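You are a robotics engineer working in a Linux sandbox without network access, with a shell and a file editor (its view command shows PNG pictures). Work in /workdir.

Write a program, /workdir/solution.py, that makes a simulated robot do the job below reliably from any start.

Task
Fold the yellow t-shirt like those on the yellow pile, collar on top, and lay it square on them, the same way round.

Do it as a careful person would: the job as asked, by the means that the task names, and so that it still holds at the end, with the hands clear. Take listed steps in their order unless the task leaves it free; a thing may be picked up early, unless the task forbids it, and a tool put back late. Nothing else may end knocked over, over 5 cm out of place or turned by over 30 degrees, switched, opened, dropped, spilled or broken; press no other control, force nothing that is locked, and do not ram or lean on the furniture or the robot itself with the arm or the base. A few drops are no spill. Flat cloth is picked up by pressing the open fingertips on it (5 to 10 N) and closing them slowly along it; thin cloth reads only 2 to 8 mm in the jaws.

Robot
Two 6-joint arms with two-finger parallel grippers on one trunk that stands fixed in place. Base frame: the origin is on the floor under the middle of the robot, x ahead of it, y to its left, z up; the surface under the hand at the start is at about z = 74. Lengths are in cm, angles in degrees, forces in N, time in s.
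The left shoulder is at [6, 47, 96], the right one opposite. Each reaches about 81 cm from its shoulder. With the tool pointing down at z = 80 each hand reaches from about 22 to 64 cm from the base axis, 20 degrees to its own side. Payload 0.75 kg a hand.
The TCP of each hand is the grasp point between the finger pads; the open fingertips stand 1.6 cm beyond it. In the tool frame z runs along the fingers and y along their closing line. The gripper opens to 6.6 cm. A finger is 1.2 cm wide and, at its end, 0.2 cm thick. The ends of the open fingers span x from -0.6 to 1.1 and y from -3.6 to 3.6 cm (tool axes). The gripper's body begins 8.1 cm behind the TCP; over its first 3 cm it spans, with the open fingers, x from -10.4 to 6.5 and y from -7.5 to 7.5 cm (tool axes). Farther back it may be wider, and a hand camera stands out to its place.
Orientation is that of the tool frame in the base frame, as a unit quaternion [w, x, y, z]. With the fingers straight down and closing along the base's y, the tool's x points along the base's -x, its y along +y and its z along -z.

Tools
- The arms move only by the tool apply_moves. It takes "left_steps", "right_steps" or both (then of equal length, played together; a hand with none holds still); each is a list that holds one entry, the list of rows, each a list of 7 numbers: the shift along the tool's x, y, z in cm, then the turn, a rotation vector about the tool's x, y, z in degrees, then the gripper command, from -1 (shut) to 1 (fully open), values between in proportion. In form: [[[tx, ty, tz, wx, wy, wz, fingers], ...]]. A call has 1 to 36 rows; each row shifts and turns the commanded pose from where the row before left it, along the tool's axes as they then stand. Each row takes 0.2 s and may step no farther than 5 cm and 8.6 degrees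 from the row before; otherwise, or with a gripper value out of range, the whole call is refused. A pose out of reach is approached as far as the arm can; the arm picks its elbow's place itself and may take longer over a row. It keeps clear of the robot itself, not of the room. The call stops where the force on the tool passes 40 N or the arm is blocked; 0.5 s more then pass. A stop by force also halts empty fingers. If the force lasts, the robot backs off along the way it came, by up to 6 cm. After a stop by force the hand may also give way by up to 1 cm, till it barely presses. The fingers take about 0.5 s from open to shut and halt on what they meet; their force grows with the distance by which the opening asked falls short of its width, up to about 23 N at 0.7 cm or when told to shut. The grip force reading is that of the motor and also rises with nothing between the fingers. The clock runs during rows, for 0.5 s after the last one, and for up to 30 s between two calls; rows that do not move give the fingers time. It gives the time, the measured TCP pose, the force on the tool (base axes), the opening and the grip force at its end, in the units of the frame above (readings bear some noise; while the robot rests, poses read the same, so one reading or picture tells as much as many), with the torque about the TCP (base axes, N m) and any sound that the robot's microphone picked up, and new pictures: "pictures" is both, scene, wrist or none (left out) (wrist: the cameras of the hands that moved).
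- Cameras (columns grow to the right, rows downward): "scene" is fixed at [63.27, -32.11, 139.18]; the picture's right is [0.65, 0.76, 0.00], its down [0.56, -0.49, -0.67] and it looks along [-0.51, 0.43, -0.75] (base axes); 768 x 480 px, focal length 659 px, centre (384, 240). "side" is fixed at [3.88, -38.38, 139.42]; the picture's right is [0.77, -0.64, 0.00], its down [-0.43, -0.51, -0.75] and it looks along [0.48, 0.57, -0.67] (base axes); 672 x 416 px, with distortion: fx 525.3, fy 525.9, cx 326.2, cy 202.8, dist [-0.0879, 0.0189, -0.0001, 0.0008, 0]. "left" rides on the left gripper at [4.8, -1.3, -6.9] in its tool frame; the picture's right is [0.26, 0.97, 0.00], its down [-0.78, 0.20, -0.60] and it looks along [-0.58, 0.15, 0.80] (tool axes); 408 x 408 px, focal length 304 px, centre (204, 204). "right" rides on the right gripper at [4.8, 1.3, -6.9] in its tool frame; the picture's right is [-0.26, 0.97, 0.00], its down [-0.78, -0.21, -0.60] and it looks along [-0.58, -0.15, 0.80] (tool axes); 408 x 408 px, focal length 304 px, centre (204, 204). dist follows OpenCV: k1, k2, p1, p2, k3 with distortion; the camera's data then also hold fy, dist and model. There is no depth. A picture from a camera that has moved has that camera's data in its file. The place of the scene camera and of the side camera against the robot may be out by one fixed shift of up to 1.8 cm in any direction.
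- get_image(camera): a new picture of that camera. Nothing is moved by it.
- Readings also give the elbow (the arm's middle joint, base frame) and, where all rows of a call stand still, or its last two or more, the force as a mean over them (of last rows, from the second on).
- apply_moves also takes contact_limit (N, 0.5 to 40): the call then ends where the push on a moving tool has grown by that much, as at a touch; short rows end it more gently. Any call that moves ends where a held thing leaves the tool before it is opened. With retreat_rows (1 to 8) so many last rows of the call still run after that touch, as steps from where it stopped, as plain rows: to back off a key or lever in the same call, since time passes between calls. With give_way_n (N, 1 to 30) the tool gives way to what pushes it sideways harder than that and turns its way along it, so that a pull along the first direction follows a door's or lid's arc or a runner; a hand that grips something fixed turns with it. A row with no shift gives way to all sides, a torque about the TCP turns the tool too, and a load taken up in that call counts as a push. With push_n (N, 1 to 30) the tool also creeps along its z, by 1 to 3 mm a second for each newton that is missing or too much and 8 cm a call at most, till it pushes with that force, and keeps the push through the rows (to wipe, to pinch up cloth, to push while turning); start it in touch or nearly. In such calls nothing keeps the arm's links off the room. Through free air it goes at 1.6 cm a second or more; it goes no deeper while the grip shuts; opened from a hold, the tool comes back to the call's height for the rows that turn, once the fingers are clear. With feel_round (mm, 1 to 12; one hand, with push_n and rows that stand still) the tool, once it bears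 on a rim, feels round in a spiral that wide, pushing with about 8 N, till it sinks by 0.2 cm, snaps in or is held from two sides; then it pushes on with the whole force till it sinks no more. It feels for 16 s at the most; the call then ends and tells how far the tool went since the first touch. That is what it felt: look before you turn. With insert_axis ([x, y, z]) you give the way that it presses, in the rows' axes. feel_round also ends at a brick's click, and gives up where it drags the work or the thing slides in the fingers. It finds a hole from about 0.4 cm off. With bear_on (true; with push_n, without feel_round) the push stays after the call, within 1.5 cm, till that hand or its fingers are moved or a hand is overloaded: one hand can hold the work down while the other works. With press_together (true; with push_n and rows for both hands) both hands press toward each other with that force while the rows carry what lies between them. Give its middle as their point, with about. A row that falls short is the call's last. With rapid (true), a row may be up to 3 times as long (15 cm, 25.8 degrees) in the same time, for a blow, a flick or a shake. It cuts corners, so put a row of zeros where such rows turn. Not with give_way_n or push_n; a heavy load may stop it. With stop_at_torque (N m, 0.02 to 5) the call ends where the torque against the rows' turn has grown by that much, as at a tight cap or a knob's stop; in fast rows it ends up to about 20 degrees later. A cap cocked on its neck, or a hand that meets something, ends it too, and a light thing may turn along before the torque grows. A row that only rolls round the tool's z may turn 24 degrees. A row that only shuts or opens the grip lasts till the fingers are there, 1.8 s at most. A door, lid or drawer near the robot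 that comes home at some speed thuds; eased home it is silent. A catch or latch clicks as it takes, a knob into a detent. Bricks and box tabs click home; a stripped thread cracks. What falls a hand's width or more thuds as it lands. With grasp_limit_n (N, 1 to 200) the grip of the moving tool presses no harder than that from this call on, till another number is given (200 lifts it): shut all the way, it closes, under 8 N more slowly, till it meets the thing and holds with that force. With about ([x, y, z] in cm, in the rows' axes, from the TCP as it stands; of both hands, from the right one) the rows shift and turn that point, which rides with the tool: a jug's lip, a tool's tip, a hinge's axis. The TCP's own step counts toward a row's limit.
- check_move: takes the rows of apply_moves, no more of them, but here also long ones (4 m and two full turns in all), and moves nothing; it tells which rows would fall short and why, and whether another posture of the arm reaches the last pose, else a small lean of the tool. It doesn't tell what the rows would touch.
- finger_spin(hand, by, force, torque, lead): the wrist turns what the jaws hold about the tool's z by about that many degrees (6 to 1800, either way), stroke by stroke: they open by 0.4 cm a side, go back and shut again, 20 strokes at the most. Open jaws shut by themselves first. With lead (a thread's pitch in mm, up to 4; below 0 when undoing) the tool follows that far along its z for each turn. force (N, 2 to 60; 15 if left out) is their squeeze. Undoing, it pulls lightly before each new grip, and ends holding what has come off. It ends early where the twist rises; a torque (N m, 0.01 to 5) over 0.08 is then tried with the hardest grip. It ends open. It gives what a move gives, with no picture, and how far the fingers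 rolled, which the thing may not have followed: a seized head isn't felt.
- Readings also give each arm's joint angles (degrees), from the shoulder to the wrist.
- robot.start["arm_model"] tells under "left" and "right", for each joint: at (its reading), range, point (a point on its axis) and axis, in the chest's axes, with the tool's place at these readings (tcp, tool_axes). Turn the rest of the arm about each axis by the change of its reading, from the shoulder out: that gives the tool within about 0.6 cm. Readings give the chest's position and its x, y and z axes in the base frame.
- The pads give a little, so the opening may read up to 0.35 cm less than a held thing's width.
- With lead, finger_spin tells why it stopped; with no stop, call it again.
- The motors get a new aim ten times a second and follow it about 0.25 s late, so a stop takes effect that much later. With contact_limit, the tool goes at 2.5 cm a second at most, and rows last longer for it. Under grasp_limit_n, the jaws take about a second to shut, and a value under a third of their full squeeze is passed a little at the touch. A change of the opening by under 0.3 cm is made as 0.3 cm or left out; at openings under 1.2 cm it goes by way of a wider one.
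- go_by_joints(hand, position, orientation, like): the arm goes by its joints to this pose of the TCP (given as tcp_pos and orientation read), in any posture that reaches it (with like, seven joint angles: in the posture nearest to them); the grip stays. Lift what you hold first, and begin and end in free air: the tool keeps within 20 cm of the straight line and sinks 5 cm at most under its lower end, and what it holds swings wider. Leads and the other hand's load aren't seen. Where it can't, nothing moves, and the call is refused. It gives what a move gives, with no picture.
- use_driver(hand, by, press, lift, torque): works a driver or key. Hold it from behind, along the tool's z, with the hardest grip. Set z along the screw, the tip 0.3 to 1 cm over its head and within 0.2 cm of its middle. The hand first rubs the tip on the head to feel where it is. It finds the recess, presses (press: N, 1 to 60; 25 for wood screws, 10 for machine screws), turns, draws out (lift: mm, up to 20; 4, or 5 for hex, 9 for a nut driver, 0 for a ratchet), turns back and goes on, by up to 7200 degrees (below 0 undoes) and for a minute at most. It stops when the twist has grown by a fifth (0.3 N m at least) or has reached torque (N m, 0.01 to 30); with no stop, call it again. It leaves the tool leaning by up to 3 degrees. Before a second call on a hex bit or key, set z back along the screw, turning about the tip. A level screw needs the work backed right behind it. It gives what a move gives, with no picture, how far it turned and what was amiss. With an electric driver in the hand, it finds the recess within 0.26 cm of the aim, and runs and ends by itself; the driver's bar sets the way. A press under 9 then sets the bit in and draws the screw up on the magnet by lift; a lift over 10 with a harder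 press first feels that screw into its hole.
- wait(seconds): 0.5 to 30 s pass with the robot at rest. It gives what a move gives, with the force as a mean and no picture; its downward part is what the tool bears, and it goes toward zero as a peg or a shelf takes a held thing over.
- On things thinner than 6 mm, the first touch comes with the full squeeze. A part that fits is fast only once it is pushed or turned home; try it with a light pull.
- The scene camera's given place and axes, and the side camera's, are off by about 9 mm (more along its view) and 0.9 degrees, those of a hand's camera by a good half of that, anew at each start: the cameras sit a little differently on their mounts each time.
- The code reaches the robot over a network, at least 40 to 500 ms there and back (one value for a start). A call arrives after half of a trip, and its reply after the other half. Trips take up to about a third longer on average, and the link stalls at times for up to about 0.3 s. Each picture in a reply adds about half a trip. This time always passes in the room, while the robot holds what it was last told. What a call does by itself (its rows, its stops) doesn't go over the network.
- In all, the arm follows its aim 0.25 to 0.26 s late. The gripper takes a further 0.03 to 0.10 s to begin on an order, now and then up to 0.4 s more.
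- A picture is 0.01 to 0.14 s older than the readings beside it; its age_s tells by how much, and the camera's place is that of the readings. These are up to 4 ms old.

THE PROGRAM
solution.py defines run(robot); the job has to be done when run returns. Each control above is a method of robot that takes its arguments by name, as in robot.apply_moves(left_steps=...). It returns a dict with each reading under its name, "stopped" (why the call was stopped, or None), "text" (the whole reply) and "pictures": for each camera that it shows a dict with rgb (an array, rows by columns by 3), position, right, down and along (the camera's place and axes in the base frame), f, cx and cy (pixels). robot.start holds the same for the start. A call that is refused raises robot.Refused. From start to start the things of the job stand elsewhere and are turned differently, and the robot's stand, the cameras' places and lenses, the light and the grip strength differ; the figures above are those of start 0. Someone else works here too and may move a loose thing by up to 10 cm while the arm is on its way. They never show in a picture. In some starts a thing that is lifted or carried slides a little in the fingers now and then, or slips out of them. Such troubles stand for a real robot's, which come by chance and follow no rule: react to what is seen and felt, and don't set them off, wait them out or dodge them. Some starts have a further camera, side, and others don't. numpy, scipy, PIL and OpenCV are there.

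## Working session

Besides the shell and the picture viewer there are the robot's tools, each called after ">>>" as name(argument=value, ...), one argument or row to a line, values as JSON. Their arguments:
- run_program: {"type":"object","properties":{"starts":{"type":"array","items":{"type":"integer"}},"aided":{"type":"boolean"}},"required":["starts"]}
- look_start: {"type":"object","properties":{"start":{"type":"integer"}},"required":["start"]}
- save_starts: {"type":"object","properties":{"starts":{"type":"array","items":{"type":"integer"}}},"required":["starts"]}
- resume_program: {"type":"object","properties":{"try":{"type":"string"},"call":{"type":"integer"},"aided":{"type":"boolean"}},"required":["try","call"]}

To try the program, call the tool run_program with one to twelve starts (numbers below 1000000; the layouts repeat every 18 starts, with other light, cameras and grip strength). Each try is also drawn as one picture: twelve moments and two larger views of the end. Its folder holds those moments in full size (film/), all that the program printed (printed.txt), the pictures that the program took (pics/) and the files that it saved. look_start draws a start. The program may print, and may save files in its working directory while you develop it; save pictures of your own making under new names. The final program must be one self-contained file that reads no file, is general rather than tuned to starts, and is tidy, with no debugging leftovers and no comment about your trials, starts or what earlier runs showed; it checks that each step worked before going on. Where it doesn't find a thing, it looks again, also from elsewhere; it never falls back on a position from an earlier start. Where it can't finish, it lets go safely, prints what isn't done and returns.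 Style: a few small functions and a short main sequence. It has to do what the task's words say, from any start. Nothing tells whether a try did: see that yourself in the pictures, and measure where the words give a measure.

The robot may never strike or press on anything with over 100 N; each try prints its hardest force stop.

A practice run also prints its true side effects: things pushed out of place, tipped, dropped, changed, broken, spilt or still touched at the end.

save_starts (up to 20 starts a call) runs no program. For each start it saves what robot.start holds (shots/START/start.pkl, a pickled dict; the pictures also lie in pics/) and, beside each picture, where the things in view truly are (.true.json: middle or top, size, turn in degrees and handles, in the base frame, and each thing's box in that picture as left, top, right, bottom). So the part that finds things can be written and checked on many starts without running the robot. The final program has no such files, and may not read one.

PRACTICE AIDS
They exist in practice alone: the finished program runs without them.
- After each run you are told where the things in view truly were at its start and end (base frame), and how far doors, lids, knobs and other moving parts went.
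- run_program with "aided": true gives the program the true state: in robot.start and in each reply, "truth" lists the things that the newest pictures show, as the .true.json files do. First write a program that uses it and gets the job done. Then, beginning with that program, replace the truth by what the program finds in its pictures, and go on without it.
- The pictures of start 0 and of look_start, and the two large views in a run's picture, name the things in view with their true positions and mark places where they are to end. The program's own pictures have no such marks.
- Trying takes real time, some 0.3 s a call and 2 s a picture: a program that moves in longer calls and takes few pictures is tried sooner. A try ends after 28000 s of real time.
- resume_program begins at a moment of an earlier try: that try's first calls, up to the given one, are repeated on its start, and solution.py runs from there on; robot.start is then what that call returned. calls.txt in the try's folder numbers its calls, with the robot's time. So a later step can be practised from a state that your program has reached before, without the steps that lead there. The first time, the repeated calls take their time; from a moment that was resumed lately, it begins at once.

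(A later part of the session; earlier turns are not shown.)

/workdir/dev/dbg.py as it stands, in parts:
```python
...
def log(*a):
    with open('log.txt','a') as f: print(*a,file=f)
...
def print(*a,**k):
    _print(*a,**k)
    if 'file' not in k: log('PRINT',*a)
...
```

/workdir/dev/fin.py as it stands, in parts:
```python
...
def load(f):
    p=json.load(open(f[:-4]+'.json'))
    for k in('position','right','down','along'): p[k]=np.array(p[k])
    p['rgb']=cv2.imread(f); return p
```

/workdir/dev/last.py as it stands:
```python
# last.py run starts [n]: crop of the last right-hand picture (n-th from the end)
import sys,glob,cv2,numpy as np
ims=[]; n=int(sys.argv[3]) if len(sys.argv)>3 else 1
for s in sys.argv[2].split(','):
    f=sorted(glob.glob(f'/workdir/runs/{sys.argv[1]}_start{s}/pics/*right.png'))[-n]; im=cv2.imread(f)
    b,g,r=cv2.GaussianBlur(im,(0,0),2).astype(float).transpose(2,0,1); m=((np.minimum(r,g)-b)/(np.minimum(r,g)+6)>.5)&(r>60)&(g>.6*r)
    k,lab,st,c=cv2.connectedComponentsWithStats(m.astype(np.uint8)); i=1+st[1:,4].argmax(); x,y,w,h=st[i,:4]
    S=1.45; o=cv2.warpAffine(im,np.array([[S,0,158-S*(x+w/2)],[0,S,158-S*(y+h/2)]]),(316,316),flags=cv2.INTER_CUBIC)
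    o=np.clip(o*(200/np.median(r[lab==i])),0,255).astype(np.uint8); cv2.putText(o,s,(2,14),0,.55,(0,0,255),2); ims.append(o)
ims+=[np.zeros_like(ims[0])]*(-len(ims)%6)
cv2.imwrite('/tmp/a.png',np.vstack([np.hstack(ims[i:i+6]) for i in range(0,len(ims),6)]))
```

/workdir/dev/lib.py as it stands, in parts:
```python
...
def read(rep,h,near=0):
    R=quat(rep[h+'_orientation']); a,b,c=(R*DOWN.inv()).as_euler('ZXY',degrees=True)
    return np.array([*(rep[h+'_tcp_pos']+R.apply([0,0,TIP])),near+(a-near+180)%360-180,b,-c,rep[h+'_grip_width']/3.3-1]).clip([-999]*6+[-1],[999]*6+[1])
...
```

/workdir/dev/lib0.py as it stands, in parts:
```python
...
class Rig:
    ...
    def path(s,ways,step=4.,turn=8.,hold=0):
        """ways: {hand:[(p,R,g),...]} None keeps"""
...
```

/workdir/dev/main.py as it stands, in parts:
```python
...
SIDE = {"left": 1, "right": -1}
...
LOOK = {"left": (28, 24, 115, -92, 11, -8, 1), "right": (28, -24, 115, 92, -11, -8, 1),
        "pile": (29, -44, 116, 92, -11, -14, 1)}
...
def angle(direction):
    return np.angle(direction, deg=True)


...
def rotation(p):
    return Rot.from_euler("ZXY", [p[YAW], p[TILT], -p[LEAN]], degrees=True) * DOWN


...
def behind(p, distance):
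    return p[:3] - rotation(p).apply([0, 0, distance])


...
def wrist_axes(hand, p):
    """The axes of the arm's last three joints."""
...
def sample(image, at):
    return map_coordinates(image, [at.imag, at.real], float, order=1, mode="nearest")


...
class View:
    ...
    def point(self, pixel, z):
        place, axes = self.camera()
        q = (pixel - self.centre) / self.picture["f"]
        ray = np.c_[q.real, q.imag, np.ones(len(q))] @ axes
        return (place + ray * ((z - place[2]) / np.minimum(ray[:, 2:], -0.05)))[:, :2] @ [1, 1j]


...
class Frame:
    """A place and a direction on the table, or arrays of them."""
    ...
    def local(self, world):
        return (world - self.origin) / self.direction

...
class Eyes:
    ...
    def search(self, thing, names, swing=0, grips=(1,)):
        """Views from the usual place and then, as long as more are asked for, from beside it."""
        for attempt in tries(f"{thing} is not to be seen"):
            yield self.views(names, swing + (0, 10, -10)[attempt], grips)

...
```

```bash
cd /workdir && cat > dev/abscal2.py <<'E'
import sys,numpy as np,pickle
sys.path.insert(0,'/workdir/dev'); from off import *
from scipy.optimize import least_squares
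np.set_printoptions(precision=2,suppress=True,linewidth=200)
S=pickle.load(open('/tmp/abscal.pkl','rb'))
T={}
for s,d in S.items():
    hem=(d['cor'][0]+d['cor'][1])/2; u=(hem-d['neck'])/abs(hem-d['neck']); T[s]=m.Frame(d['neck'],u)
print('true L',np.mean([abs((d['cor'][0]+d['cor'][1])/2-d['neck']) for d in S.values()]),np.std([abs((d['cor'][0]+d['cor'][1])/2-d['neck']) for d in S.values()]),'hem',np.mean([abs(d['cor'][0]-d['cor'][1]) for d in S.values()]),'span',np.mean([abs(d['cor'][2]-d['cor'][3]) for d in S.values()])/2)
print('seen L',np.mean([d['L'] for d in S.values()]),np.std([d['L'] for d in S.values()]),'span',np.mean([d['span'] for d in S.values()]),np.std([d['span'] for d in S.values()]))
o=np.array([T[s].local(d['frame'][0]) for s,d in S.items()]); print('seen origin',o.mean(),o.real.std(),o.imag.std(),'dir',np.std([m.angle(d['frame'][1]/T[s].direction) for s,d in S.items()]))
F=np.mean([d['field'] for d in S.values()],0); F=(F+F[::-1][np.r_[0,0:299]])/2 if 0 else F
k=np.mean([d['span'] for d in S.values()])/25.3
def outside(loc): return m.sample(F,(loc*k+8+30j)/.2)
class V(m.View):
    def __init__(s,p): s.picture=p; s.centre=p['cx']+1j*p['cy']-(.5+.5j)
R={}
for s,d in S.items():
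    R[s]=[]
    for p,e,err in zip(d['pics'],d['edges'],d['err']):
        v=V(p)
        def f(x):
            v.error=x; g=outside(T[s].local(v.point(e[::2],74.3)))/.15; return np.r_[g/np.hypot(1,g/3)*.5,x/[3,3,3,6,6,6]]
        R[s].append(least_squares(f,err).x)
E=np.array(list(R.values())); E0=np.array([d['err'] for d in S.values()]); pickle.dump(R,open('/tmp/abscal2.pkl','wb'))
print('mean',E.mean(0),'\nsd',E.std(0),'\nself-abs sd',(E0-E).std(0))
for i,(name,h) in enumerate((('pile','right'),('left','left'),('right','right'))):
    p=np.array(m.LOOK[name],float); J=np.linalg.solve(m.wrist_axes(h,p).T,E[:,i,3:].T).T; cam=m.behind(p,1.6)+m.rotation(p).apply([4.8,-1.3*m.SIDE[h],-6.9])
    tip=E[:,i,:3]+np.cross(np.radians(E[:,i,3:]),p[:3]-cam)
    print(name,'joint offsets mean',J.mean(0),'sd',J.std(0),'tip error sd',tip.std(0))
    A=np.c_[J,np.ones(len(J))]; c=np.linalg.lstsq(A,tip,rcond=None)[0]; print(' fit (cm/deg)\n',c[:3].round(3).tolist(),'res',(tip-A@c).std(0),'\n true joints',np.cross(np.radians(m.wrist_axes(h,p)),p[:3]-m.behind(p,21.6)).round(3).tolist())
    print(np.corrcoef(J.T))
E
time python3 dev/abscal2.py
```

```text
true L 43.461761110480246 0.00983954128764859 hem 33.31802420054775 span 25.23358959367004
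seen L 43.23134334335771 0.5290935384580193 span 25.630567964790373 0.22104815735175184
seen origin (0.3045275830603543-0.04894629158125098j) 0.49788670191809503 0.38791340427895765 dir 0.5898058389100012
mean [[-0.18  0.98 -1.67  0.75  0.09  0.66]
 [-0.18 -0.59 -1.29 -0.18  0.02 -0.8 ]
 [-0.14  0.5  -1.33  0.45  0.41  0.62]] 
sd [[0.44 0.5  0.65 2.23 1.55 2.  ]
 [0.47 0.46 0.58 1.97 1.43 1.83]
 [0.42 0.56 0.67 1.55 2.14 1.92]] 
self-abs sd [[0.5  0.58 0.5  0.25 0.06 0.59]
 [0.46 0.41 0.45 0.23 0.07 0.58]
 [0.35 0.43 0.5  0.35 0.11 0.57]]
pile joint offsets mean [ 0.84 -0.31 -0.27] sd [2.58 1.26 1.83] tip error sd [0.42 0.56 0.62]
 fit (cm/deg)
 [[-0.052, 0.104, -0.088], [-0.048, -0.21, -0.027], [-0.026, 0.054, -0.002]] res [0.39 0.43 0.58] 
 true joints [[-0.099, 0.333, -0.102], [-0.355, -0.118, -0.043], [-0.0, -0.0, -0.0]]
[[1.   0.13 0.08]
 [0.13 1.   0.24]
 [0.08 0.24 1.  ]]
left joint offsets mean [-0.15 -0.31  0.69] sd [2.13 1.34 2.08] tip error sd [0.49 0.6  0.58]
 fit (cm/deg)
 [[0.116, 0.037, 0.099], [0.074, 0.31, -0.065], [0.051, -0.011, -0.065]] res [0.34 0.4  0.55] 
 true joints [[0.269, 0.22, 0.084], [-0.237, 0.293, -0.007], [-0.0, 0.0, -0.0]]
[[1.   0.38 0.5 ]
 [0.38 1.   0.06]
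 [0.5  0.06 1.  ]]
right joint offsets mean [ 0.65 -0.23 -0.36] sd [2.43 1.3  1.82] tip error sd [0.51 0.63 0.65]
 fit (cm/deg)
 [[-0.136, 0.046, -0.007], [0.027, -0.33, 0.073], [0.02, -0.013, -0.09]] res [0.39 0.46 0.62] 
 true joints [[-0.269, 0.22, -0.084], [-0.237, -0.293, -0.007], [0.0, 0.0, 0.0]]
[[1.   0.14 0.09]
 [0.14 1.   0.15]
 [0.09 0.15 1.  ]]
real	0m2.950s
user	0m3.059s
sys	0m0.076s
```

```bash
cd /workdir && cat dev/widths.py; cat dev/pins.py; cut -c1-230 runs/034_start90/log.txt | sed -n 9,75p
```

```text
# widths.py run starts: per stage, half widths left/right of the neck line at the shoulder corners, and at the other end
import re,sys,numpy as np
for s in sys.argv[2].split(','):
    L=open(f'runs/{sys.argv[1]}_start{s}/log.txt').read().split('\n'); out={}; after=False
    for l in L:
        after|='drag_onto' in l
        if l.startswith('LOOK'):
            k=[k for k in('fold_sides','make_room','tuck_hem','lay_on','square','put_pile') if k in l[:70]]
            if not k or (k[0]=='lay_on' and not after): continue
            for e in eval(l[l.index('['):]):
                if e[0]=='neck':
                    n=complex(*e[1][:2]); c=sorted((complex(*p[:2]) for p in e[5]),key=lambda p:abs(p-n)); d=(c[0]+c[1]-c[2]-c[3]); d/=abs(d)
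                    q=[((p-n)/d).imag for p in c]; out[k[0][:4]]='%.1f/%.1f(%.1f)'%(max(q[:2]),-min(q[:2]),abs(q[2]-q[3]))
    print(s,'  '.join(k+' '+v for k,v in out.items()))
# first-try crest pinches: press reading, closing drift and result
import re,glob,sys,numpy as np
np.set_printoptions(precision=2,suppress=True,linewidth=200)
def arr(s): return [np.array(x.split(),float) for x in re.findall(r'\[([^\]]*)\]',s)]
R=[]
for run in sys.argv[1].split(','):
  for f in sorted(glob.glob(f'/workdir/runs/{run}_start*/log.txt'),key=lambda f:int(re.search(r'start(\d+)',f)[1])):
    L=open(f).read().split('\n'); stage=0; strip=None; i=0; seen=set()
    for i,l in enumerate(L):
        if l.startswith('STRIP'): p=l.split(); strip=(complex(p[1]),np.exp(1j*np.radians(float(p[2]))),float(p[6])); key=i
        if 'take/pinch/shut_on' in l and key not in seen:
            seen.add(key); blk=L[i:i+4]
            for k in (0,1):
                w,o,F=arr(blk[k])[:3]; w2,o2,F2=arr(blk[k+2])[:3]; wd=float(re.search(r' w ([\d.]+)',blk[k+2])[1])
                loc=(complex(*(w2[:2]+o2[:2]))-strip[0])/strip[1]
                R.append((int(run),int(re.search(r'start(\d+)',f)[1]),int(w[0]>53),k,wd,F[2],F2[2],strip[2]/2-abs(loc.imag),w[5],w[4],o[4],o[4]+o2[4],w[2]+o[2],o2[2],o[0],o2[0],o[1]*(1-2*k),o2[1]*(1-2*k)))
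R=np.array(R); names='run start drag right width Fz1 Fz2 inset lean tilt dtilt1 dtilt z dz2 dx1 dx2 dy1 dy2'.split()
np.save('/tmp/pins.npy',R)
for d in (0,1):
  for run in np.unique(R[:,0]):
    for k in (0,1):
        r=R[(R[:,2]==d)&(R[:,0]==run)&(R[:,3]==k)]; print('drag' if d else 'tuck',int(run),'lr'[k],np.round(np.minimum(r[:,4],.7)*100).astype(int),' '.join(f'{n}={v:.1f}' for n,v in list(zip(names,r.mean(0)))[5:9]))
  r=R[R[:,2]==d]; y=np.minimum(r[:,4],.65)
  print('  corr',' '.join(f'{n}={np.corrcoef(r[:,j],y)[0,1]:.2f}' for j,n in enumerate(names) if j>4))
LOOK 2 call 4 first_look [('neck', [21.9, -8.2, 74.2], 'own', [[66.1, -22.8, 74.2], [64.6, 10.4, 74.2], [29.6, 17.4, 74.3], [31.9, -33.0, 74.3]], 'cor', [[66.1, -22.8, 74.2], [64.6, 10.4, 74.2], [29.6, 17.4, 74.3], [31.9, -33.0, 7
CALIB 0.46 [-0.   0.3  0.  -0.7  0.4 -1.8] [-0.1 -0.1  0.1 -0.9  3.2 -0.3] [ 0.2 -0.2  0.  -1.2 -0.  -1.7]
TURN {'l': array([27.1, -0.2, 74.5, 56.9,  0. ,  0. ,  1. ]), 'r': array([ 59.4, -15.2,  74.5,  30.8,   0. ,  10. ,   1. ])}
  5 turn_cloth/slide/hover t=18 l [27.1 -0.2 78.5 54.9 -2.6  1.8  1. ] off [ 0.2 -0.3  0.7  0.3 -0.4 -0.3] F [ 1.1 -1.8  1.9] w 6.61 
  5 turn_cloth/slide/hover t=18 r [ 59.4 -15.2  78.5  31.8   0.6  11.3   1. ] off [0.2 0.3 0.8 0.3 0.1 0. ] F [1.5 0.5 0.2] w 6.61 
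  6 turn_cloth/slide/hover t=19 l [27.1 -0.2 75.1 54.7 -2.5  1.7  1. ] off [ 0.1  0.1  0.6  0.4 -0.4 -0. ] F [-0.4  0.1  0.6] w 6.61 
  6 turn_cloth/slide/hover t=19 r [ 59.4 -15.2  75.1  31.7   0.6  11.3   1. ] off [-0.1  0.   0.7  0.2  0.  -0. ] F [-0.3  1.   1.2] w 6.61 
  7 turn_crosswise/turn_cloth/slide t=21 l [27.1 -0.2 73.7 54.6 -2.5  1.7  1. ] off [ 0.1  0.   0.6  0.2 -0.5  0. ] F [ 0.8 -0.3  2.5] w 6.61 
  7 turn_crosswise/turn_cloth/slide t=21 r [ 59.4 -15.2  73.7  31.7   0.6  11.3   1. ] off [-0.1 -0.   0.8  0.3  0.  -0.1] F [-4.1 -2.8  4.9] w 6.61 
  8 turn_crosswise/turn_cloth/slide t=27 l [ 53.5  12.9  73.7 -37.1   3.1   1.2   1. ] off [-0.4 -0.3  0.5  0.2 -0.4  0.5] F [-7.2  4.6  5.6] w 6.58 
  8 turn_crosswise/turn_cloth/slide t=27 r [ 36.6 -19.3  73.7 -61.3   1.1  -0.9   1. ] off [ 0.8 -0.4  0.5 -0.4  0.8  0.2] F [3.9 0.4 9.2] w 6.58 
  9 turn_cloth/slide/rise t=28 l [ 53.5  12.9  80.  -37.1   3.1   1.2   1. ] off [-0.5  0.5 -1.7  0.  -0.3 -1.8] F [-1.   0.  -2.2] w 6.61 
  9 turn_cloth/slide/rise t=28 r [ 36.6 -19.3  80.  -61.3   1.1  -0.9   1. ] off [-0.3 -0.6 -0.7  0.1 -0.7  0.5] F [ 1.   1.  -2.4] w 6.61 
 10 cloth/views/rise t=29 l [ 53.5  12.9  88.  -37.1   3.1   2.2   1. ] off [-0.3  0.4 -1.8  0.1 -0.2 -2.1] F [ 0.   0.2 -0.7] w 6.61 
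 10 cloth/views/rise t=29 r [ 36.6 -19.3  88.  -61.3   1.1  -0.9   1. ] off [-0.5 -0.6 -0.9  0.2 -1.   0.4] F [ 0.1 -0.2 -2.3] w 6.61 
 11 turn_crosswise/cloth/views t=35 l [ 28.  24. 115. -92.  11.  -8.   1.] off [-0.2  0.2 -0.6  0.3 -0.3 -0.2] F [ 1.  -0.7 -0.3] w 6.61 
 11 turn_crosswise/cloth/views t=35 r [ 28. -24. 115.  92. -11.  -8.   1.] off [-0.2 -0.1 -0.5  0.1  0.4 -0.8] F [ 0.9  0.4 -2.2] w 6.61 
LOOK 3 call 11 turn_crosswise/cloth [('neck', [44.2, 17.6, 74.2], 'own', [[30.2, -26.6, 74.2], [63.3, -24.1, 74.2], [69.3, 10.8, 74.2], [20.1, 6.3, 74.2]], 'cor', [[63.3, -24.1, 74.2], [69.3, 10.8, 74.2], [20.1, 6.3, 74.2], [30.2,
PROF 44.9+16.5j -90.0 u -1.5 42.8 lo [-13.2 -21.7 -23.4 -19.4 -15.2 -14.9 -14.9 -14.7] hi [16.6 24.1 19.6 15.6 15.8 16.6 16.8  8.1]
BREADTH 46.0
FIT turn_crosswise/locate 44.3+16.5j -86.9 misfit 0.80 from 43.2+16.3j -85.0
FIT turn_crosswise/locate 44.6+16.3j -87.2 misfit 0.72 from 44.3+16.5j -86.9
 12 fold_side/pinch/hover t=39 l [ 37.8  11.6  78.3 -89.4   2.8 -10.7   0. ] off [-0.3 -0.1  0.7  0.1  0.1  0.3] F [ 0.7 -1.9  1.4] w 3.31 
 12 fold_side/pinch/hover t=39 r [ 38.9 -23.7  78.3  93.6  -0.4  -8.6   0. ] off [ 0.1  0.   0.5  0.2 -0.5  0.5] F [0.8 0.7 1.7] w 3.28 
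 13 fold_side/pinch/hover t=40 l [ 37.8  11.6  74.9 -89.6   2.7 -10.6   0. ] off [ 0.  -0.1  0.4 -0.2  0.5  0.6] F [ 1.1 -0.8  1.5] w 3.31 
 13 fold_side/pinch/hover t=40 r [ 38.9 -23.7  74.9  93.5  -0.4  -8.6   0. ] off [ 0.1  0.   0.5  0.1 -0.4  0.4] F [ 1.5 -0.1  0.8] w 3.28 
 14 fold_side/pinch/shut_on t=42 l [ 37.8  11.6  74.9 -89.6   2.7 -10.6   0. ] off [ 0.1 -0.1 -0.6 -0.3  0.7  0.7] F [-2.7  3.3 14. ] w 3.31 
 14 fold_side/pinch/shut_on t=42 r [ 38.9 -23.7  74.9  93.5  -0.4  -8.6   0. ] off [ 0.2  0.  -0.7  0.3 -0.7  0.5] F [-3.5 -1.4 15.4] w 3.28 
 15 fold_side/pinch/shut_on t=51 l [ 38.   11.5  74.3 -89.9   3.4  -9.9  -1. ] off [ 0.1 -0.   0.   0.2 -0.1  0.2] F [-1.1 -0.3  9.1] w 0.58 
 15 fold_side/pinch/shut_on t=51 r [ 39.1 -23.7  74.2  93.8  -1.   -8.1  -1. ] off [ 0.   0.   0.  -0.2 -0.1  0.1] F [-0.9  0.9  8.7] w 0.26 
PINCH {'l': 0.58, 'r': 0.26}
 16 fold_sides/fold_side t=57 l [ 36.3  12.   75.3 -90.2  16.4 -10.3  -1. ] off [-0.3  0.1 -0.2 -0.5 -0.2 -0.5] F [-1.9  1.8  1.6] w 0.32 
 16 fold_sides/fold_side t=57 r [ 37.4 -24.3  75.3  93.3 -14.   -8.7  -1. ] off [-0.4  0.2 -0.2  0.7  0.3 -0.1] F [-2.1 -0.7 -0.7] w 0.26 
 17 fold_sides/fold_side/release t=59 l [ 36.3  12.   86.  -89.    3.  -10.8   0. ] off [-0.4  0.6 -1.7  0.2 -1.1 -2. ] F [ 0.   0.4 -2. ] w 3.31 
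 17 fold_sides/fold_side/release t=59 r [ 37.4 -24.3  86.   93.7  -0.3  -8.6   0. ] off [-0.6 -0.4 -1.4  0.1  1.4 -1.1] F [ 0.  -0.1 -1.9] w 3.36 
 18 cloth/views/rise t=60 l [ 36.3  12.   88.  -89.    3.  -10.8   0. ] off [-0.3  0.6 -1.6  0.3 -1.2 -2.1] F [-0.1 -0.7 -2.3] w 3.31 
 18 cloth/views/rise t=60 r [ 37.4 -24.3  88.   93.7  -0.3  -8.6   0. ] off [-0.5 -0.3 -1.3 -0.2  1.5 -1.4] F [-0.4 -1.  -2. ] w 3.36 
 19 fold_sides/cloth/views t=63 l [ 28.  24. 115. -92.  11.  -8.   1.] off [ 0.1 -0.3 -0.8  0.5 -1.1 -1.5] F [-0.3  0.6 -3.4] w 6.61 
 19 fold_sides/cloth/views t=63 r [ 28. -24. 115.  92. -11.  -8.   1.] off [ 0.   0.1 -1.  -0.1  1.1 -1.2] F [ 0.8 -0.6 -1.9] w 6.55 
LOOK 4 call 19 fold_sides/cloth [('neck', [40.8, 17.5, 74.2], 'own', [[44.0, -25.3, 74.2], [59.3, -23.9, 74.2], [66.0, 10.4, 74.2], [48.7, 8.0, 74.1]], 'cor', [[59.3, -23.9, 74.2], [66.0, 10.4, 74.2], [35.3, 18.6, 74.3], [36.1, -2
PROF 47.3+16.5j -90.0 u -1.5 42.0 lo [-12.8 -12.3 -12.3 -11.8 -11.8 -11.5 -11.3 -11. ] hi [10.5 18.  15.   9.7 10.2 10.5 10.7 -3. ]
BREADTH 29.5
FIT fold_sides/locate_by_half 39.5+16.7j -86.1 misfit 0.81 from 39.5+16.7j -87.2
 20 fold_side/pinch/hover t=67 l [ 49.9  13.1  78.3 -87.8   2.9  12.3   0. ] off [-0.2  0.2 -0.3  0.2 -0.3 -0.6] F [ 0.2 -0.4  1.5] w 3.31 
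 20 fold_side/pinch/hover t=67 r [ 50.2 -22.3  78.3  94.3  -1.3  14.9   0. ] off [-0.3 -0.  -0.2 -0.2  0.3 -0.3] F [0.6 0.3 0.4] w 3.36 
 21 fold_side/pinch/hover t=69 l [ 49.9  13.1  74.9 -88.    2.8  12.3   0. ] off [-0.3  0.3 -0.6  0.2 -0.9 -1.3] F [-3.9  2.4  2.4] w 3.31 
 21 fold_side/pinch/hover t=69 r [ 50.2 -22.3  74.9  94.2  -1.3  14.8   0. ] off [-0.4 -0.  -0.3 -0.   0.8 -0.3] F [-3.8 -2.   4.8] w 3.33 
 22 fold_side/pinch/shut_on t=71 l [ 49.9  13.1  74.9 -88.    2.8  12.3   0. ] off [ 0.   0.1 -0.7  0.4 -0.4 -0.7] F [-4.9  2.5  8.1] w 3.31 
 22 fold_side/pinch/shut_on t=71 r [ 50.2 -22.3  74.9  94.2  -1.3  14.8   0. ] off [-0.1  0.1 -0.3 -0.1  0.4 -0.1] F [-4.4 -0.9  8.1] w 3.33 
 23 fold_side/pinch/shut_on t=74 l [ 50.   13.2  74.2 -87.6   2.4  11.7  -1. ] off [ 0.3 -0.2  0.  -0.4  0.6  0.6] F [-3.3  2.6  9.5] w 0.32 
 23 fold_side/pinch/shut_on t=74 r [ 50.1 -22.2  74.6  94.1  -0.9  14.8  -1. ] off [ 0.3  0.1 -0.1 -0.3 -0.5  0.2] F [-3.9 -1.4  9.3] w 0.35 
PINCH {'l': 0.32, 'r': 0.35}
 24 fold_sides/fold_side t=80 l [ 51.4  13.7  75.3 -87.  -11.3  25.7  -1. ] off [-0.3  0.1 -0.8  0.5 -1.1 -0.5] F [ 2.4 -1.6  1.7] w 0.29 
 24 fold_sides/fold_side t=80 r [ 51.8 -22.7  75.3  94.1  12.5  28.9  -1. ] off [ 0.  -0.1 -0.3  0.1  0.7 -0.3] F [ 1.1 -0.1  1.2] w 0.32 
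 25 fold_sides/fold_side/release t=83 l [ 51.4  13.7  86.  -87.3   2.8  25.8   0. ] off [-0.3  0.4 -2.1  0.1 -2.2 -1.2] F [ 4.8 -2.7 -0.3] w 3.31 
 25 fold_sides/fold_side/release t=83 r [ 51.8 -22.7  86.   94.   -1.5  28.7   0. ] off [-0.2 -0.2 -1.9  0.2  1.9 -0.6] F [ 5.8  2.4 -1.6] w 3.39 
 26 cloth/views/rise t=84 l [ 51.4  13.7  88.  -87.3   2.8  25.8   0. ] off [-0.5  0.6 -2.6 -0.  -2.6 -1.4] F [ 0.9  0.9 -2.3] w 3.31 
 26 cloth/views/rise t=84 r [ 51.8 -22.7  88.   94.   -1.5  28.7   0. ] off [-0.5 -0.2 -2.3  0.1  2.3 -0.5] F [-0.1  0.4 -3.5] w 3.39 
 27 fold_sides/cloth/views t=87 l [ 28.  24. 115. -92.  11.  -8.   1.] off [ 0.3 -0.  -1.3  0.1 -1.2 -1.3] F [ 0.3 -0.8 -2.8] w 6.61 
 27 fold_sides/cloth/views t=87 r [ 28. -24. 115.  92. -11.  -8.   1.] off [ 0.3  0.2 -1.3  0.6  1.  -1.3] F [-0.2  0.7 -1.8] w 6.61 
LOOK 5 call 27 fold_sides/cloth [('neck', [43.0, 17.1, 74.2], 'own', [[44.3, -25.7, 74.2], [44.8, -24.4, 74.2], [39.9, 9.6, 74.4], [44.3, 8.3, 75.4]], 'cor', [[52.5, -24.5, 74.5], [51.9, 17.6, 75.0], [35.3, 16.0, 74.8], [37.3, -25
PROF 44.4+16.2j -90.0 u -1.5 41.8 lo [-8.6 -8.1 -7.6 -7.6 -7.6 -7.4 -7.1 -7.1] hi [7.6 7.4 7.6 7.9 7.9 7.9 7.9 1.9]
BREADTH 16.2
STRIP 44.0+16.5j 91.3 L 42.0 w 15.4
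TURN {'l': array([44.7,  6.5, 74.5, 52.9,  0. ,  0. ,  1. ]), 'r': array([ 43.8, -19.5,  74.5, 156.1,   0. ,   0. ,   1. ])}
 28 turn_cloth/slide/hover t=93 l [44.7  6.5 78.5 51.3 -1.7  2.9  1. ] off [ 0.   0.  -0.5  0.5  0.9 -0.2] F [ 1.3 -0.2  1.1] w 6.61 
 28 turn_cloth/slide/hover t=93 r [ 43.8 -19.5  78.5 156.8  -1.5  -0.1   1. ] off [-0.1 -0.1 -0.1  0.3  0.5  0. ] F [0.9 0.8 1.6] w 6.61 
```

```bash
cd /workdir && cat > dev/foldline.py <<'E'
# where the first fold line came to lie in the true shirt, against the reading of the pinch and the wrist corrections
import re,glob,sys,numpy as np
np.set_printoptions(precision=2,suppress=True,linewidth=200)
def arr(s): return [np.array(x.split(),float) for x in re.findall(r'\[([^\]]*)\]',s)]
C=lambda p:complex(*p[:2]); R=[]; seen=set()
for run in sys.argv[1].split(','):
  for f in sorted(glob.glob(f'/workdir/runs/{run}_start*/log.txt')):
    L=open(f).read().split('\n'); N=[]; P={'l':[],'r':[]}; H={}; fit=None; st=0
    for l in L:
        if l.startswith('LOOK'):
            n=[e for e in eval(l[l.index('['):]) if e[0]=='neck']
            if 'turn_crosswise' in l and n: N=[n[0]]
            if 'fold_sides' in l:
                if n: N.append(n[0])
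                break
        if l.startswith('FIT turn_cross'): p=l.split(); fit=(complex(p[2]),np.exp(1j*np.radians(float(p[3]))))
        m=re.match(r' *\d+ (\S+) t=\d+ (\w)',l)
        if m and 'fold_side/pinch/hover' in m[1]: H.setdefault(m[2],arr(l)[0])
        if m and 'fold_side/pinch/shut_on' in m[1]: w,o,F=arr(l)[:3]; P[m[2]].append(w[:6]+o)
    if len(N)<2 or not P['l']: continue
    def frame(n):  # by the far half
        neck=C(n[1]); own=[C(p) for p in n[3]]; hem=max(own[:2],key=lambda p:p.real); d=(hem-neck)/(43.46+16.66j); return neck,d/abs(d)
    F0,F1=frame(N[0]),frame(N[1]); cor=[(C(p)-F1[0])/F1[1] for p in N[1][5]]; cor=sorted(sorted(cor,key=lambda q:q.imag)[:2],key=lambda q:q.real)
    row=[int(run),int(re.search(r'start(\d+)',f)[1])]
    for h,c,sg in zip('lr',cor,(1,-1)):
        p=C(P[h][-1]); row+=[c.imag,((p-F0[0])/F0[1]).imag,((p-fit[0])/fit[1]).imag,H[h][4]*sg,len(P[h])]
    R.append(row)
R=np.array(R)
for k,h in enumerate('lr'):
    Q=R[:,2+5*k:7+5*k]; Q=Q[(abs(Q[:,0]-np.median(Q[:,0]))<3)&(Q[:,4]==2)]
    print(h,len(Q),'mean',Q.mean(0),'sd',Q.std(0))
    for j,name in ((1,'true'),(2,'seen')):
        y=Q[:,0]-Q[:,j]; c=np.polyfit(Q[:,3],y,1); print('  fold - pinch in',name,'frame: sd %.2f'%y.std(),'slope',c,'r %.2f'%np.corrcoef(Q[:,3],y)[0,1],'res %.2f'%(y-np.polyval(c,Q[:,3])).std())
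E
python3 dev/foldline.py 024,026,027,028,029,033,034; ls runs | cut -d_ -f1 | uniq -c | tail -14
```

```text
l 60 mean [-5.75 -6.54 -6.7  -0.02  2.  ] sd [0.82 0.57 0.17 1.14 0.  ]
  fold - pinch in true frame: sd 0.74 slope [0.04 0.79] r 0.07 res 0.74
  fold - pinch in seen frame: sd 0.78 slope [0.   0.96] r 0.01 res 0.78
r 56 mean [-7.16 -7.5  -7.56  0.17  2.  ] sd [0.59 0.38 0.18 1.61 0.  ]
  fold - pinch in true frame: sd 0.47 slope [-0.04  0.35] r -0.12 res 0.46
  fold - pinch in seen frame: sd 0.59 slope [-0.12  0.42] r -0.32 res 0.56
     12 021
     12 022
      1 023
     12 024
     12 025
     12 026
      1 027
      1 028
     12 029
      3 030
      4 031
      4 032
     12 033
     12 034
```

```bash
cd /workdir && for s in 90 93 102 105; do echo == $s; grep -h -B1 -m7 "shove/slide" runs/034_start$s/log.txt | grep -v hover | cut -c1-210 | head -8; done; echo; for r in 029 033 034; do for f in runs/${r}_start*/log.txt; do grep -h "make_room/shove/slide " $f | head -4 | tail -2 | sed -E 's/.* t=[0-9]+ //; s/w 6.*ERR/ERR/' | cut -c1-125 | tr '\n' '|' | sed -E 's/ +/ /g' ; echo; done; done | cut -c1-250
```

```text
== 90
STRIP 69.5+1.5j 2.6 L 41.5 w 15.1
 38 make_room/shove/slide t=119 l [ 49.7   7.1  74.3 -69.4   3.3  27.    1. ] off [ 0.2 -0.3  0.2  0.9 -1.   0. ] F [-5.2  4.1 13.2] w 6.61 
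 38 make_room/shove/slide t=119 r [50.3 -5.7 74.3 72.6 -0.9 28.7  1. ] off [ 0.3  0.2  0.6 -0.6  0.6  0.5] F [-5.2 -5.  14.7] w 6.61 
 39 make_room/shove/slide t=121 l [ 61.    7.4  74.3 -71.1   3.3  42.3   1. ] off [-0.3 -0.9  0.   0.  -1.1  0.3] F [-1.3  0.7  7.4] w 6.61 
== 93
STRIP 68.0+1.2j -0.0 L 41.8 w 14.1
 38 make_room/shove/slide t=111 l [ 48.5   7.6  74.3 -66.8   0.2  29.9   1. ] off [ 0.2 -0.3  0.9  1.3 -0.6  0.7] F [-3.3  3.9 18.3] w 6.6 
 38 make_room/shove/slide t=111 r [48.5 -5.2 74.3 64.3  5.2 28.3  1. ] off [ 0.4  0.5  0.6 -0.6  0.5  0.7] F [-5.1 -4.  14.8] w 6.6 
 39 make_room/shove/slide t=114 l [ 61.    7.4  75.  -66.4  -0.1  45.8   1. ] off [-0.5 -0.8  0.4  0.4 -1.2  0.4] F [-1.3 -0.4 10.8] w 6.6 
== 102
STRIP 68.3+0.8j 0.4 L 41.3 w 14.8
 38 make_room/shove/slide t=108 l [ 48.7   7.1  74.3 -67.    0.4  30.6   1. ] off [ 0.4 -0.4  1.   1.1 -0.4  1. ] F [-4.8  5.4 17.9] w 6.6 
 38 make_room/shove/slide t=108 r [48.8 -5.7 74.3 67.7  2.4 29.   1. ] off [ 0.1  0.1  0.8 -0.7  0.9  0.2] F [-13.6 -12.6  22.2] w 6.46 
 39 make_room/shove/slide t=109 l [ 61.    7.4  75.2 -66.8   0.5  46.5   1. ] off [-11.   -0.8   0.3   0.6  -0.5 -15.1] F [ 5.6 -3.6  2.7] w 6.55 ERR stopped in row 4 (right hand): the force on the tool passed 
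== 105
STRIP 68.0+0.6j -1.5 L 40.0 w 15.0
 38 make_room/shove/slide t=116 l [ 48.6   7.5  74.3 -70.4  -1.1  27.8   1. ] off [ 0.3 -0.1  0.7  1.  -0.2  0.5] F [-1.2  1.2 13. ] w 6.61 
 38 make_room/shove/slide t=116 r [48.3 -5.3 74.3 67.6  2.8 27.   1. ] off [ 0.2  0.2  0.4 -0.7  0.4 -0.2] F [-3.6 -3.6 11. ] w 6.61 
 39 make_room/shove/slide t=118 l [ 61.    7.4  74.8 -69.3  -1.2  44.5   1. ] off [ -9.9  -0.2   0.2  -0.   -0.6 -16.2] F [ 5.1 -2.3  3.2] w 6.57 ERR stopped in row 4 (right hand): the force on the tool passed 

l [ 61. 7.4 74.3 -71.8 3.6 41.8 1. ] off [-0.4 -0.5 0.1 0. -0.4 0.3] F [-0.3 -0.9 6.1] w 6.6 |r [61. -7.4 74.3 70. -1.8 44.6 1. ] off [-0.7 1.4 0.8 0.1 1.4 0.7] F [-0.6 0.8 11.5] w 6.6 |
l [ 61. 7.4 74.3 -68.7 -1.3 45.1 1. ] off [-0.5 -1.3 0.9 -0.4 -0.5 0.5] F [-1.9 -0.2 8.6] w 6.6 |r [61. -7.4 74.3 71.1 -2.7 44.4 1. ] off [-0.5 1. 0.6 0.3 1. 0.5] F [-0.8 0.8 7.6] w 6.6 |
l [ 61. 7.4 74.3 -66.8 -1.2 45.2 1. ] off [-0.4 -1.1 0.9 0.1 -0.9 0.6] F [-0.6 -1.4 11. ] w 6.59 |r [61. -7.4 74.3 70.6 -0.6 41.8 1. ] off [-0.5 0.6 -0.1 -0. 1. -0.1] F [-1. 0.4 6.8] w 6.59 |
l [ 61. 7.4 74.3 -66. -1.8 45.7 1. ] off [-0.3 -1.2 1.1 0.2 -1. 1. ] F [-1.3 0.8 11.9] w 6.6 |r [61. -7.4 74.3 66.8 5. 46.4 1. ] off [-0.8 1.8 1.3 0.9 0.7 1.2] F [-0.7 1.7 13. ] w 6.6 |
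l [ 61. 7.4 74.3 -67.3 -0.7 44.3 1. ] off [-0.6 -1.2 0.8 0.5 -1.4 0.8] F [-1.4 -0.5 12.2] w 6.6 |r [61. -7.4 74.3 70.9 1.2 44.8 1. ] off [-0.5 1.2 0.7 1.1 -0.1 0.4] F [-0.9 1.5 7.3] w 6.6 |
l [ 61. 7.4 74.3 -68.9 -1.4 43.8 1. ] off [-0.5 -1.1 0.5 0.1 -0.8 0.3] F [-0.9 -0.3 8.3] w 6.6 |r [61. -7.4 74.3 72. -4.9 40.5 1. ] off [-0.3 0.1 -0.2 0.4 0.8 -0.7] F [0.4 0.2 3.5] w 6.6 |
l [ 61. 7.7 74.3 -71.2 0.2 42.6 1. ] off [-0.5 -0.4 0.2 -0.5 -0.6 0.2] F [ 0.7 -1.6 6.2] w 6.6 |r [61. -7.1 74.3 69.1 1.7 45.6 1. ] off [-0.7 1.4 0.8 0.1 1.1 0.8] F [-1.3 2. 11.5] w 6.6 |
l [ 61. 7.4 74.3 -75.1 3.6 41.3 1. ] off [-0.4 -0.5 -0.2 -0.2 -0.6 0.2] F [0.6 0.2 5.5] w 6.6 |r [61. -7.4 74.3 69.7 -1.3 42.8 1. ] off [-0.5 0.8 0.2 0.2 0.7 -0.3] F [-0.2 1.7 6.4] w 6.6 |
l [ 61. 7.4 74.3 -66.4 -0.2 46.3 1. ] off [-0.5 -1.5 1.2 0.4 -1.6 0.9] F [-2. -0.4 13.6] w 6.61 |r [61. -7.4 74.3 68.8 0.5 45.9 1. ] off [-0.5 1.6 1.2 -0.3 1.3 1.3] F [-0.7 0.9 14. ] w 6.61 |
l [ 61. 7.4 74.3 -67. -2.1 45.8 1. ] off [ -2.9 -1.8 1. -0.8 -1.6 -10.2] F [ 2.3 -1.2 3.2] ERR stopped in row|r [61. -7.4 74.3 68.1 1.1 43.8 1. ] off [ -2.8 1. 0.4 -0.6 0.7 -10.4] F [ 1.4 -0.5 3.7] ERR stopped in row 7 (lef|
l [ 61. 7.4 74.3 -70.2 -0.1 44.3 1. ] off [-0.5 -1. 0.7 0. -1. 0.8] F [-1.1 0.5 9.5] w 6.59 |r [61. -7.4 74.3 69.2 2.5 44.7 1. ] off [-0.7 1.4 0.9 -0. 1. 0.6] F [-0.7 0.7 10. ] w 6.59 |
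l [ 61. 7.4 74.3 -64.4 -4.9 46.6 1. ] off [-0.8 -1.7 1.3 -0.7 -1.2 1.4] F [-3.2 1.3 16.3] w 6.57 |r [61. -7.4 74.3 72.6 -2.9 42.3 1. ] off [-0.5 0.9 0.1 0.3 1. 0.3] F [-1.5 -0.4 7.3] w 6.59 |
l [ 61. 7.4 74.3 -72. 3.4 42.2 1. ] off [-0.3 -1. 0.2 -0.3 -0.6 0.3] F [-0.9 -0.3 8.2] w 6.6 |r [61. -7.4 74.3 69.3 -1.5 44.9 1. ] off [-0.2 1.2 0.6 0.1 0.9 0.5] F [-1.8 -0.5 10.1] w 6.6 |
l [ 61. 7.4 74.3 -69.7 -0.2 44.9 1. ] off [-0. -1.5 0.9 0.4 -1. 0.7] F [-1.1 -1. 11. ] w 6.6 |r [61. -7.4 74.3 71.6 -1.9 44.1 1. ] off [-0.3 1.2 0.7 1. 0.2 0.6] F [-0.2 0.7 9.1] w 6.6 |
l [ 61. 7.4 74.3 -66.3 -1.2 45.6 1. ] off [-2. -2. 1.1 -1.5 0.3 -8.5] F [ 1.5 -0.5 3.5] ERR stopped in row 7 (ri|r [61. -7.4 74.3 67.1 5.3 45.8 1. ] off [ -2.1 1.4 0.8 0.2 0.5 -10.7] F [5.3 3.2 2.2] ERR stopped in row 7 (right |
l [ 61. 7.4 74.3 -68.3 -3.8 45.8 1. ] off [-0.4 -1.6 0.7 0.2 -1.8 0.7] F [ 0.6 -1.5 12. ] w 6.59 |r [61. -7.4 74.3 68. 2.6 44. 1. ] off [-0.1 1.3 0.5 -0.1 1.4 0.5] F [ 0.3 1.3 10.7] w 6.59 |
l [ 61. 7.4 74.3 -66.4 -1.6 44. 1. ] off [-0.3 -1.4 0.7 -0.1 -1.3 0.7] F [-1.3 0. 10.3] w 6.6 |r [61. -7.4 74.3 71.3 0.7 44.3 1. ] off [-0.2 1.3 0.7 -0.2 0.9 0.4] F [-1.2 1.9 8.7] w 6.6 |
l [ 61. 7.4 74.3 -69.5 -0.8 44. 1. ] off [ 0. -0.9 0.5 0. -0.8 0.7] F [-1.6 -0.8 6.8] w 6.61 |r [61. -7.4 74.3 71.6 -4.7 40.4 1. ] off [ 0.1 0.6 -0.2 0.4 0.4 -0.2] F [0.6 1.3 4.9] w 6.61 |
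l [ 61. 7.4 74.3 -71.2 0.5 42.5 1. ] off [-0.1 -0.7 0.2 -0.2 -1.1 -0. ] F [-3.7 1.1 8.2] w 6.6 |r [61. -7.4 74.3 69.3 2.1 44.1 1. ] off [-0.3 1.5 0.7 -0.1 1.1 0.7] F [-0.9 -0.1 10.3] w 6.6 |
l [ 61. 7.4 74.3 -76.2 4.3 40.8 1. ] off [-0.3 -0.7 -0.2 -0.1 -0.5 -0.1] F [-0.1 0.2 4.3] w 6.6 |r [61. -7.4 74.3 70.1 -1.3 42.9 1. ] off [-0.1 0.8 0.1 0.2 0.8 0.2] F [0.1 0.7 7.4] w 6.6 |
l [ 61. 7.4 74.3 -72.1 0.9 43.2 1. ] off [-0.3 -1.2 0.5 -1. 0.3 0.7] F [-2.1 0.1 8.8] w 6.59 |r [61. -7.4 74.3 69.1 0.3 43.9 1. ] off [-0.3 1.3 0.3 0.1 1.5 0.4] F [ 0. 0. 11.7] w 6.59 |
l [ 61. 7.4 74.3 -66.8 0.6 46.6 1. ] off [-10.1 -1.8 1.2 0.9 -1.2 -13.8] F [ 5.1 -3.7 3.4] ERR stopped in row|r [61. -7.4 74.3 67. 2.3 46.3 1. ] off [-10.3 1.6 0.9 -1.1 1.1 -16.4] F [3.3 3.3 3.2] ERR stopped in row 3 (right |
l [ 61. 7.4 74.3 -69.2 -0.8 44.2 1. ] off [-0.2 -1.7 0.8 -1.5 0.2 0.7] F [-1.5 -0.8 9.1] w 6.6 |r [61. -7.4 74.3 69.5 1.9 44.8 1. ] off [-0.3 1.6 0.8 0.1 1.4 0.8] F [-1.8 0.2 11.9] w 6.6 |
l [ 61. 7.4 74.3 -69.7 -0.7 44.3 1. ] off [ 0.1 -1.1 0.8 0.2 -1.1 0.9] F [-1. -0.9 9.7] w 6.59 |r [61. -7.4 74.3 67.7 0.3 45.2 1. ] off [-0.3 1.2 1.1 0. 1.1 0.8] F [-0.7 1.4 10.8] w 6.59 |
l [ 61. 7.4 74.5 -70.1 -2.4 44.1 1. ] off [-0.3 -1.4 0.4 -1.6 0. 0.2] F [-3.4 -0.6 10.4] w 6.58 |r [61. -7.4 74.3 71. -2.2 42.4 1. ] off [-0.2 0.8 0.1 0.3 0.7 -0.1] F [-1.4 0. 6.3] w 6.6 |
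l [ 61. 7.4 75.2 -66.8 0.5 46.5 1. ] off [-11. -0.8 0.3 0.6 -0.5 -15.1] F [ 5.6 -3.6 2.7] ERR stopped in row|r [61. -7.4 74.9 67.8 2.4 46. 1. ] off [-11.3 2. 0.2 -0.4 1. -16.7] F [4.1 2.6 3.5] ERR stopped in row 4 (right |
l [ 61. 7.4 74.8 -71. 1.7 45. 1. ] off [-0.4 -1. 0.4 0.1 -0.8 0.5] F [-0.5 -0.8 8.1] w 6.59 |r [61. -7.4 74.4 70.5 1.6 43.7 1. ] off [-0.4 1.3 0.5 0.7 0.4 0.8] F [0. 1.5 9.1] w 6.59 |
l [ 61. 7.4 74.8 -69.3 -1.2 44.5 1. ] off [ -9.9 -0.2 0.2 -0. -0.6 -16.2] F [ 5.1 -2.3 3.2] ERR stopped in row|r [61. -7.4 74.5 70.1 2.2 45.5 1. ] off [-11. 2.6 0.2 -1.8 1.9 -19. ] F [3.4 2.1 4.7] ERR stopped in row 4 (right |
l [ 61. 7.4 75.3 -64.7 -5.1 46.3 1. ] off [-0.1 -1.1 0.6 -1.4 0.6 0.3] F [-0.2 -1.1 8.3] w 6.55 |r [61. -7.4 74.3 72.4 -2.4 42.6 1. ] off [-0.2 0.7 -0. -0.2 1.1 0.3] F [-0.3 0.4 10.8] w 6.59 |
l [ 61. 7.4 74.3 -71.1 3.3 42.3 1. ] off [-0.3 -0.9 0. 0. -1.1 0.3] F [-1.3 0.7 7.4] w 6.61 |r [61. -7.4 74.7 69.6 -1.2 44.8 1. ] off [0. 1. 0.4 0.2 0.7 0.5] F [ 0.2 -0.3 8. ] w 6.61 |
l [ 61. 7.4 74.7 -69.9 -1.3 44.9 1. ] off [-0. -1.1 0.5 -0.1 -0.5 0.5] F [-2.3 0.3 10. ] w 6.6 |r [61. -7.4 74.6 72.3 -3.1 43.7 1. ] off [-0.1 1. 0.4 0.5 0.9 0.3] F [-0.9 -0.5 8.1] w 6.6 |
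l [ 61. 7.4 74.8 -66.9 -1.2 44.9 1. ] off [-0.2 -1. 0.5 -0.2 -0.9 0.8] F [-1.5 -0.8 7.9] w 6.6 |r [61. -7.4 74.3 70.4 -0.8 41.6 1. ] off [-0.2 0.4 -0. 0.5 0.5 -0.3] F [-0.1 0. 4.6] w 6.6 |
l [ 61. 7.4 75. -66.4 -0.1 45.8 1. ] off [-0.5 -0.8 0.4 0.4 -1.2 0.4] F [-1.3 -0.4 10.8] w 6.6 |r [61. -7.4 74.7 65.9 6. 46. 1. ] off [0.1 1.4 0.7 0.2 0.8 0.7] F [-0.5 -0.1 9.6] w 6.6 |
l [ 61. 7.4 74.4 -69.1 -3. 45.8 1. ] off [-0.3 -1.6 0.7 0.1 -1.3 0.8] F [-0.2 -0.9 10.2] w 6.6 |r [61. -7.4 74.5 68.7 2.3 43.6 1. ] off [-0.3 0.9 0.4 0.2 0.5 0.4] F [-0.6 0.3 6.3] w 6.6 |
l [ 61. 7.4 74.5 -70.2 0.2 43.6 1. ] off [-0.3 -1.1 0.3 -0.6 -0.3 0.2] F [-2.7 1.2 9. ] w 6.6 |r [61. -7.4 74.3 72.2 -0.7 44.3 1. ] off [-0.2 1.5 0.1 -0. 2.2 0.5] F [2.9 2.9 9.1] w 6.6 |
l [ 61. 7.4 74.3 -71. 0.5 42.3 1. ] off [-0.3 -1.2 0.2 -0.3 -0.7 -0.1] F [ 0.2 -0.1 6.3] w 6.61 |r [61. -7.4 74.5 68.3 3. 44.6 1. ] off [-0.1 0.9 0.5 -0.3 0.8 0.3] F [-1. 0.5 8.4] w 6.61 |
```

```bash
cd /workdir && cat dev/score.py; python3 dev/score.py 034 90,91,92,93,94,96,98,101,102,103,105,106; python3 dev/widths.py 034 90,91,92,93,94,96,98,101,102,103,105,106; python3 dev/last.py 034 90,91,92,93,94,96,98,101,102,103,105,106
```

```text
# score.py run starts : packet in the frame of the top pile shirt when laid (L) and at the end (E)
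import sys,re,numpy as np
for s in sys.argv[2].split(','):
    L=open(f'/workdir/runs/{sys.argv[1]}_start{s}/log.txt').read().split('\n'); rows=[]; after=False; pin=[]; T=None; first=''
    for l in L:
        if l.startswith('PINCH'): pin.append('/'.join(re.findall(r'[\d.]+',l)))
        if 'drag_onto' in l: after=True
        if l.startswith('LOOK') and after:
            n=T=None
            for e in eval(l[l.index('['):]):
                if e[0]=='neck': n=e
                elif e[0][2]>76: T=(complex(*e[0][:2]),e[1]+90)
            if n and T:
                f=lambda p:(complex(*p[:2])-T[0])/np.exp(1j*np.radians(T[1]))
                c=sorted((f(p) for p in n[5]),key=np.angle)
                first=first or f'laid {f(n[1]):.1f}'.replace('j',''); rows.append((f'neck {f(n[1]):.1f} cor '+' '.join(f'{q:.1f}' for q in c)+f' hem {f(n[3][0]):.0f} {f(n[3][1]):.0f} top {n[7]} {n[8]} @{T[0].imag:.0f}').replace('j',''))
    print(s,' '.join(pin) if len(sys.argv)>3 else '',first,rows[-1] if rows else '')
90  laid 11.3+0.2 neck 11.2-0.6 cor -12.4-7.3 10.5-9.5 10.7+8.0 -10.8+8.3 hem 6+2 4-5 top 81.9 0.29 @-46
91  laid 9.3+2.2 neck 9.5+1.7 cor -11.3-8.1 9.0-8.1 8.8+9.6 -12.6+8.8 hem 3+3 3-2 top 81.5 0.29 @-42
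92  laid 9.4+2.6 neck 9.8+1.5 cor -10.7-8.0 9.3-7.5 8.5+10.3 -11.7+7.8 hem 7+5 1-2 top 82.0 0.27 @-44
93  laid 8.5+0.3 neck 8.2-0.4 cor -14.0-9.0 7.7-9.2 7.1+8.1 -13.5+6.3 hem 4-2 2-5 top 81.7 0.28 @-44
94  laid 9.7-0.9 neck 9.6-1.8 cor -13.2-7.3 7.5-11.5 9.8+7.1 -12.0+8.5 hem -0+3 2-5 top 81.7 0.28 @-50
96  laid 8.8+1.9 neck 9.1+1.7 cor -9.7-8.1 9.1-8.2 6.8+10.3 -11.5+8.8 hem -8+6 4-2 top 82.5 0.27 @-14
98  laid 11.0+3.2 neck 11.2+2.2 cor -11.2-8.7 11.9-6.6 9.5+10.2 -11.5+8.4 hem 6+4 2-4 top 81.7 0.3 @-43
101  laid 9.4+2.4 neck 9.4+1.6 cor -9.9-8.0 8.3-8.1 6.6+11.8 -12.1+9.0 hem 8+8 3-3 top 81.8 0.27 @-50
102  laid 10.4-0.1 neck 10.3-0.4 cor -12.7-8.0 9.9-8.0 8.9+9.1 -13.6+7.8 hem -7+4 -6+1 top 82.5 0.27 @-41
103  laid 9.3-0.4 neck 9.3-0.8 cor -12.6-7.6 8.1-9.8 8.8+9.2 -10.9+8.9 hem 3+3 5-2 top 81.8 0.28 @-37
105   
106  laid 11.3+2.9 neck 11.5+2.4 cor -9.2-7.1 11.5-6.9 9.4+11.8 -9.8+9.2 hem 8+5 6-0 top 82.1 0.28 @-48
90 fold 7.7/8.9(15.2)  make 7.9/8.9(16.1)  tuck 7.9/8.7(16.0)  lay_ 8.6/9.0(15.3)  put_ 8.6/8.9(15.6)
91 fold 7.7/9.7(15.4)  make 7.7/9.6(16.0)  tuck 7.8/9.4(15.6)  lay_ 8.0/9.8(16.9)  put_ 8.0/9.7(16.9)
92 fold 6.9/8.8(15.8)  make 5.5/8.8(16.1)  tuck 7.1/8.7(15.3)  lay_ 9.9/9.0(15.6)  put_ 8.8/8.9(15.9)
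93 fold 7.6/8.5(13.8)  make 7.7/8.6(14.1)  tuck 7.7/8.6(11.7)  lay_ 8.5/8.8(15.2)  put_ 8.5/8.8(15.3)
94 fold 7.6/9.2(16.0)  make 7.8/9.5(16.4)  tuck 7.9/9.4(15.9)  lay_ 8.8/9.7(16.3)  put_ 8.8/9.8(15.7)
96 fold 5.3/9.6(17.4)  make 5.4/9.9(17.6)  tuck 5.4/9.7(16.0)  lay_ 9.6/9.7(17.1)  put_ 8.6/9.7(17.0)
98 fold 7.9/9.0(16.5)  make 8.1/9.0(17.7)  tuck 7.9/8.9(16.8)  lay_ 8.0/8.8(17.1)  put_ 8.1/8.8(17.0)
101 fold 7.0/9.8(16.4)  make 7.2/9.7(17.6)  tuck 7.2/9.7(17.4)  lay_ 9.9/9.8(17.2)  put_ 10.4/9.6(16.9)
102 fold 5.4/7.7(14.5)  make 5.6/7.6(14.8)  tuck 5.5/7.7(13.1)  lay_ 9.6/7.6(15.8)  put_ 9.5/7.7(15.9)
103 fold 7.0/8.8(15.4)  make 7.0/8.9(16.1)  tuck 7.8/8.6(15.3)  lay_ 10.1/8.9(16.9)  put_ 10.0/9.0(16.6)
105 fold 6.8/9.6(14.6)  make 7.0/9.8(14.8)
106 fold 6.8/8.9(15.2)  make 7.0/9.0(15.9)  tuck 7.0/9.0(15.9)  lay_ 9.7/9.3(16.3)  put_ 9.5/9.3(16.3)
```

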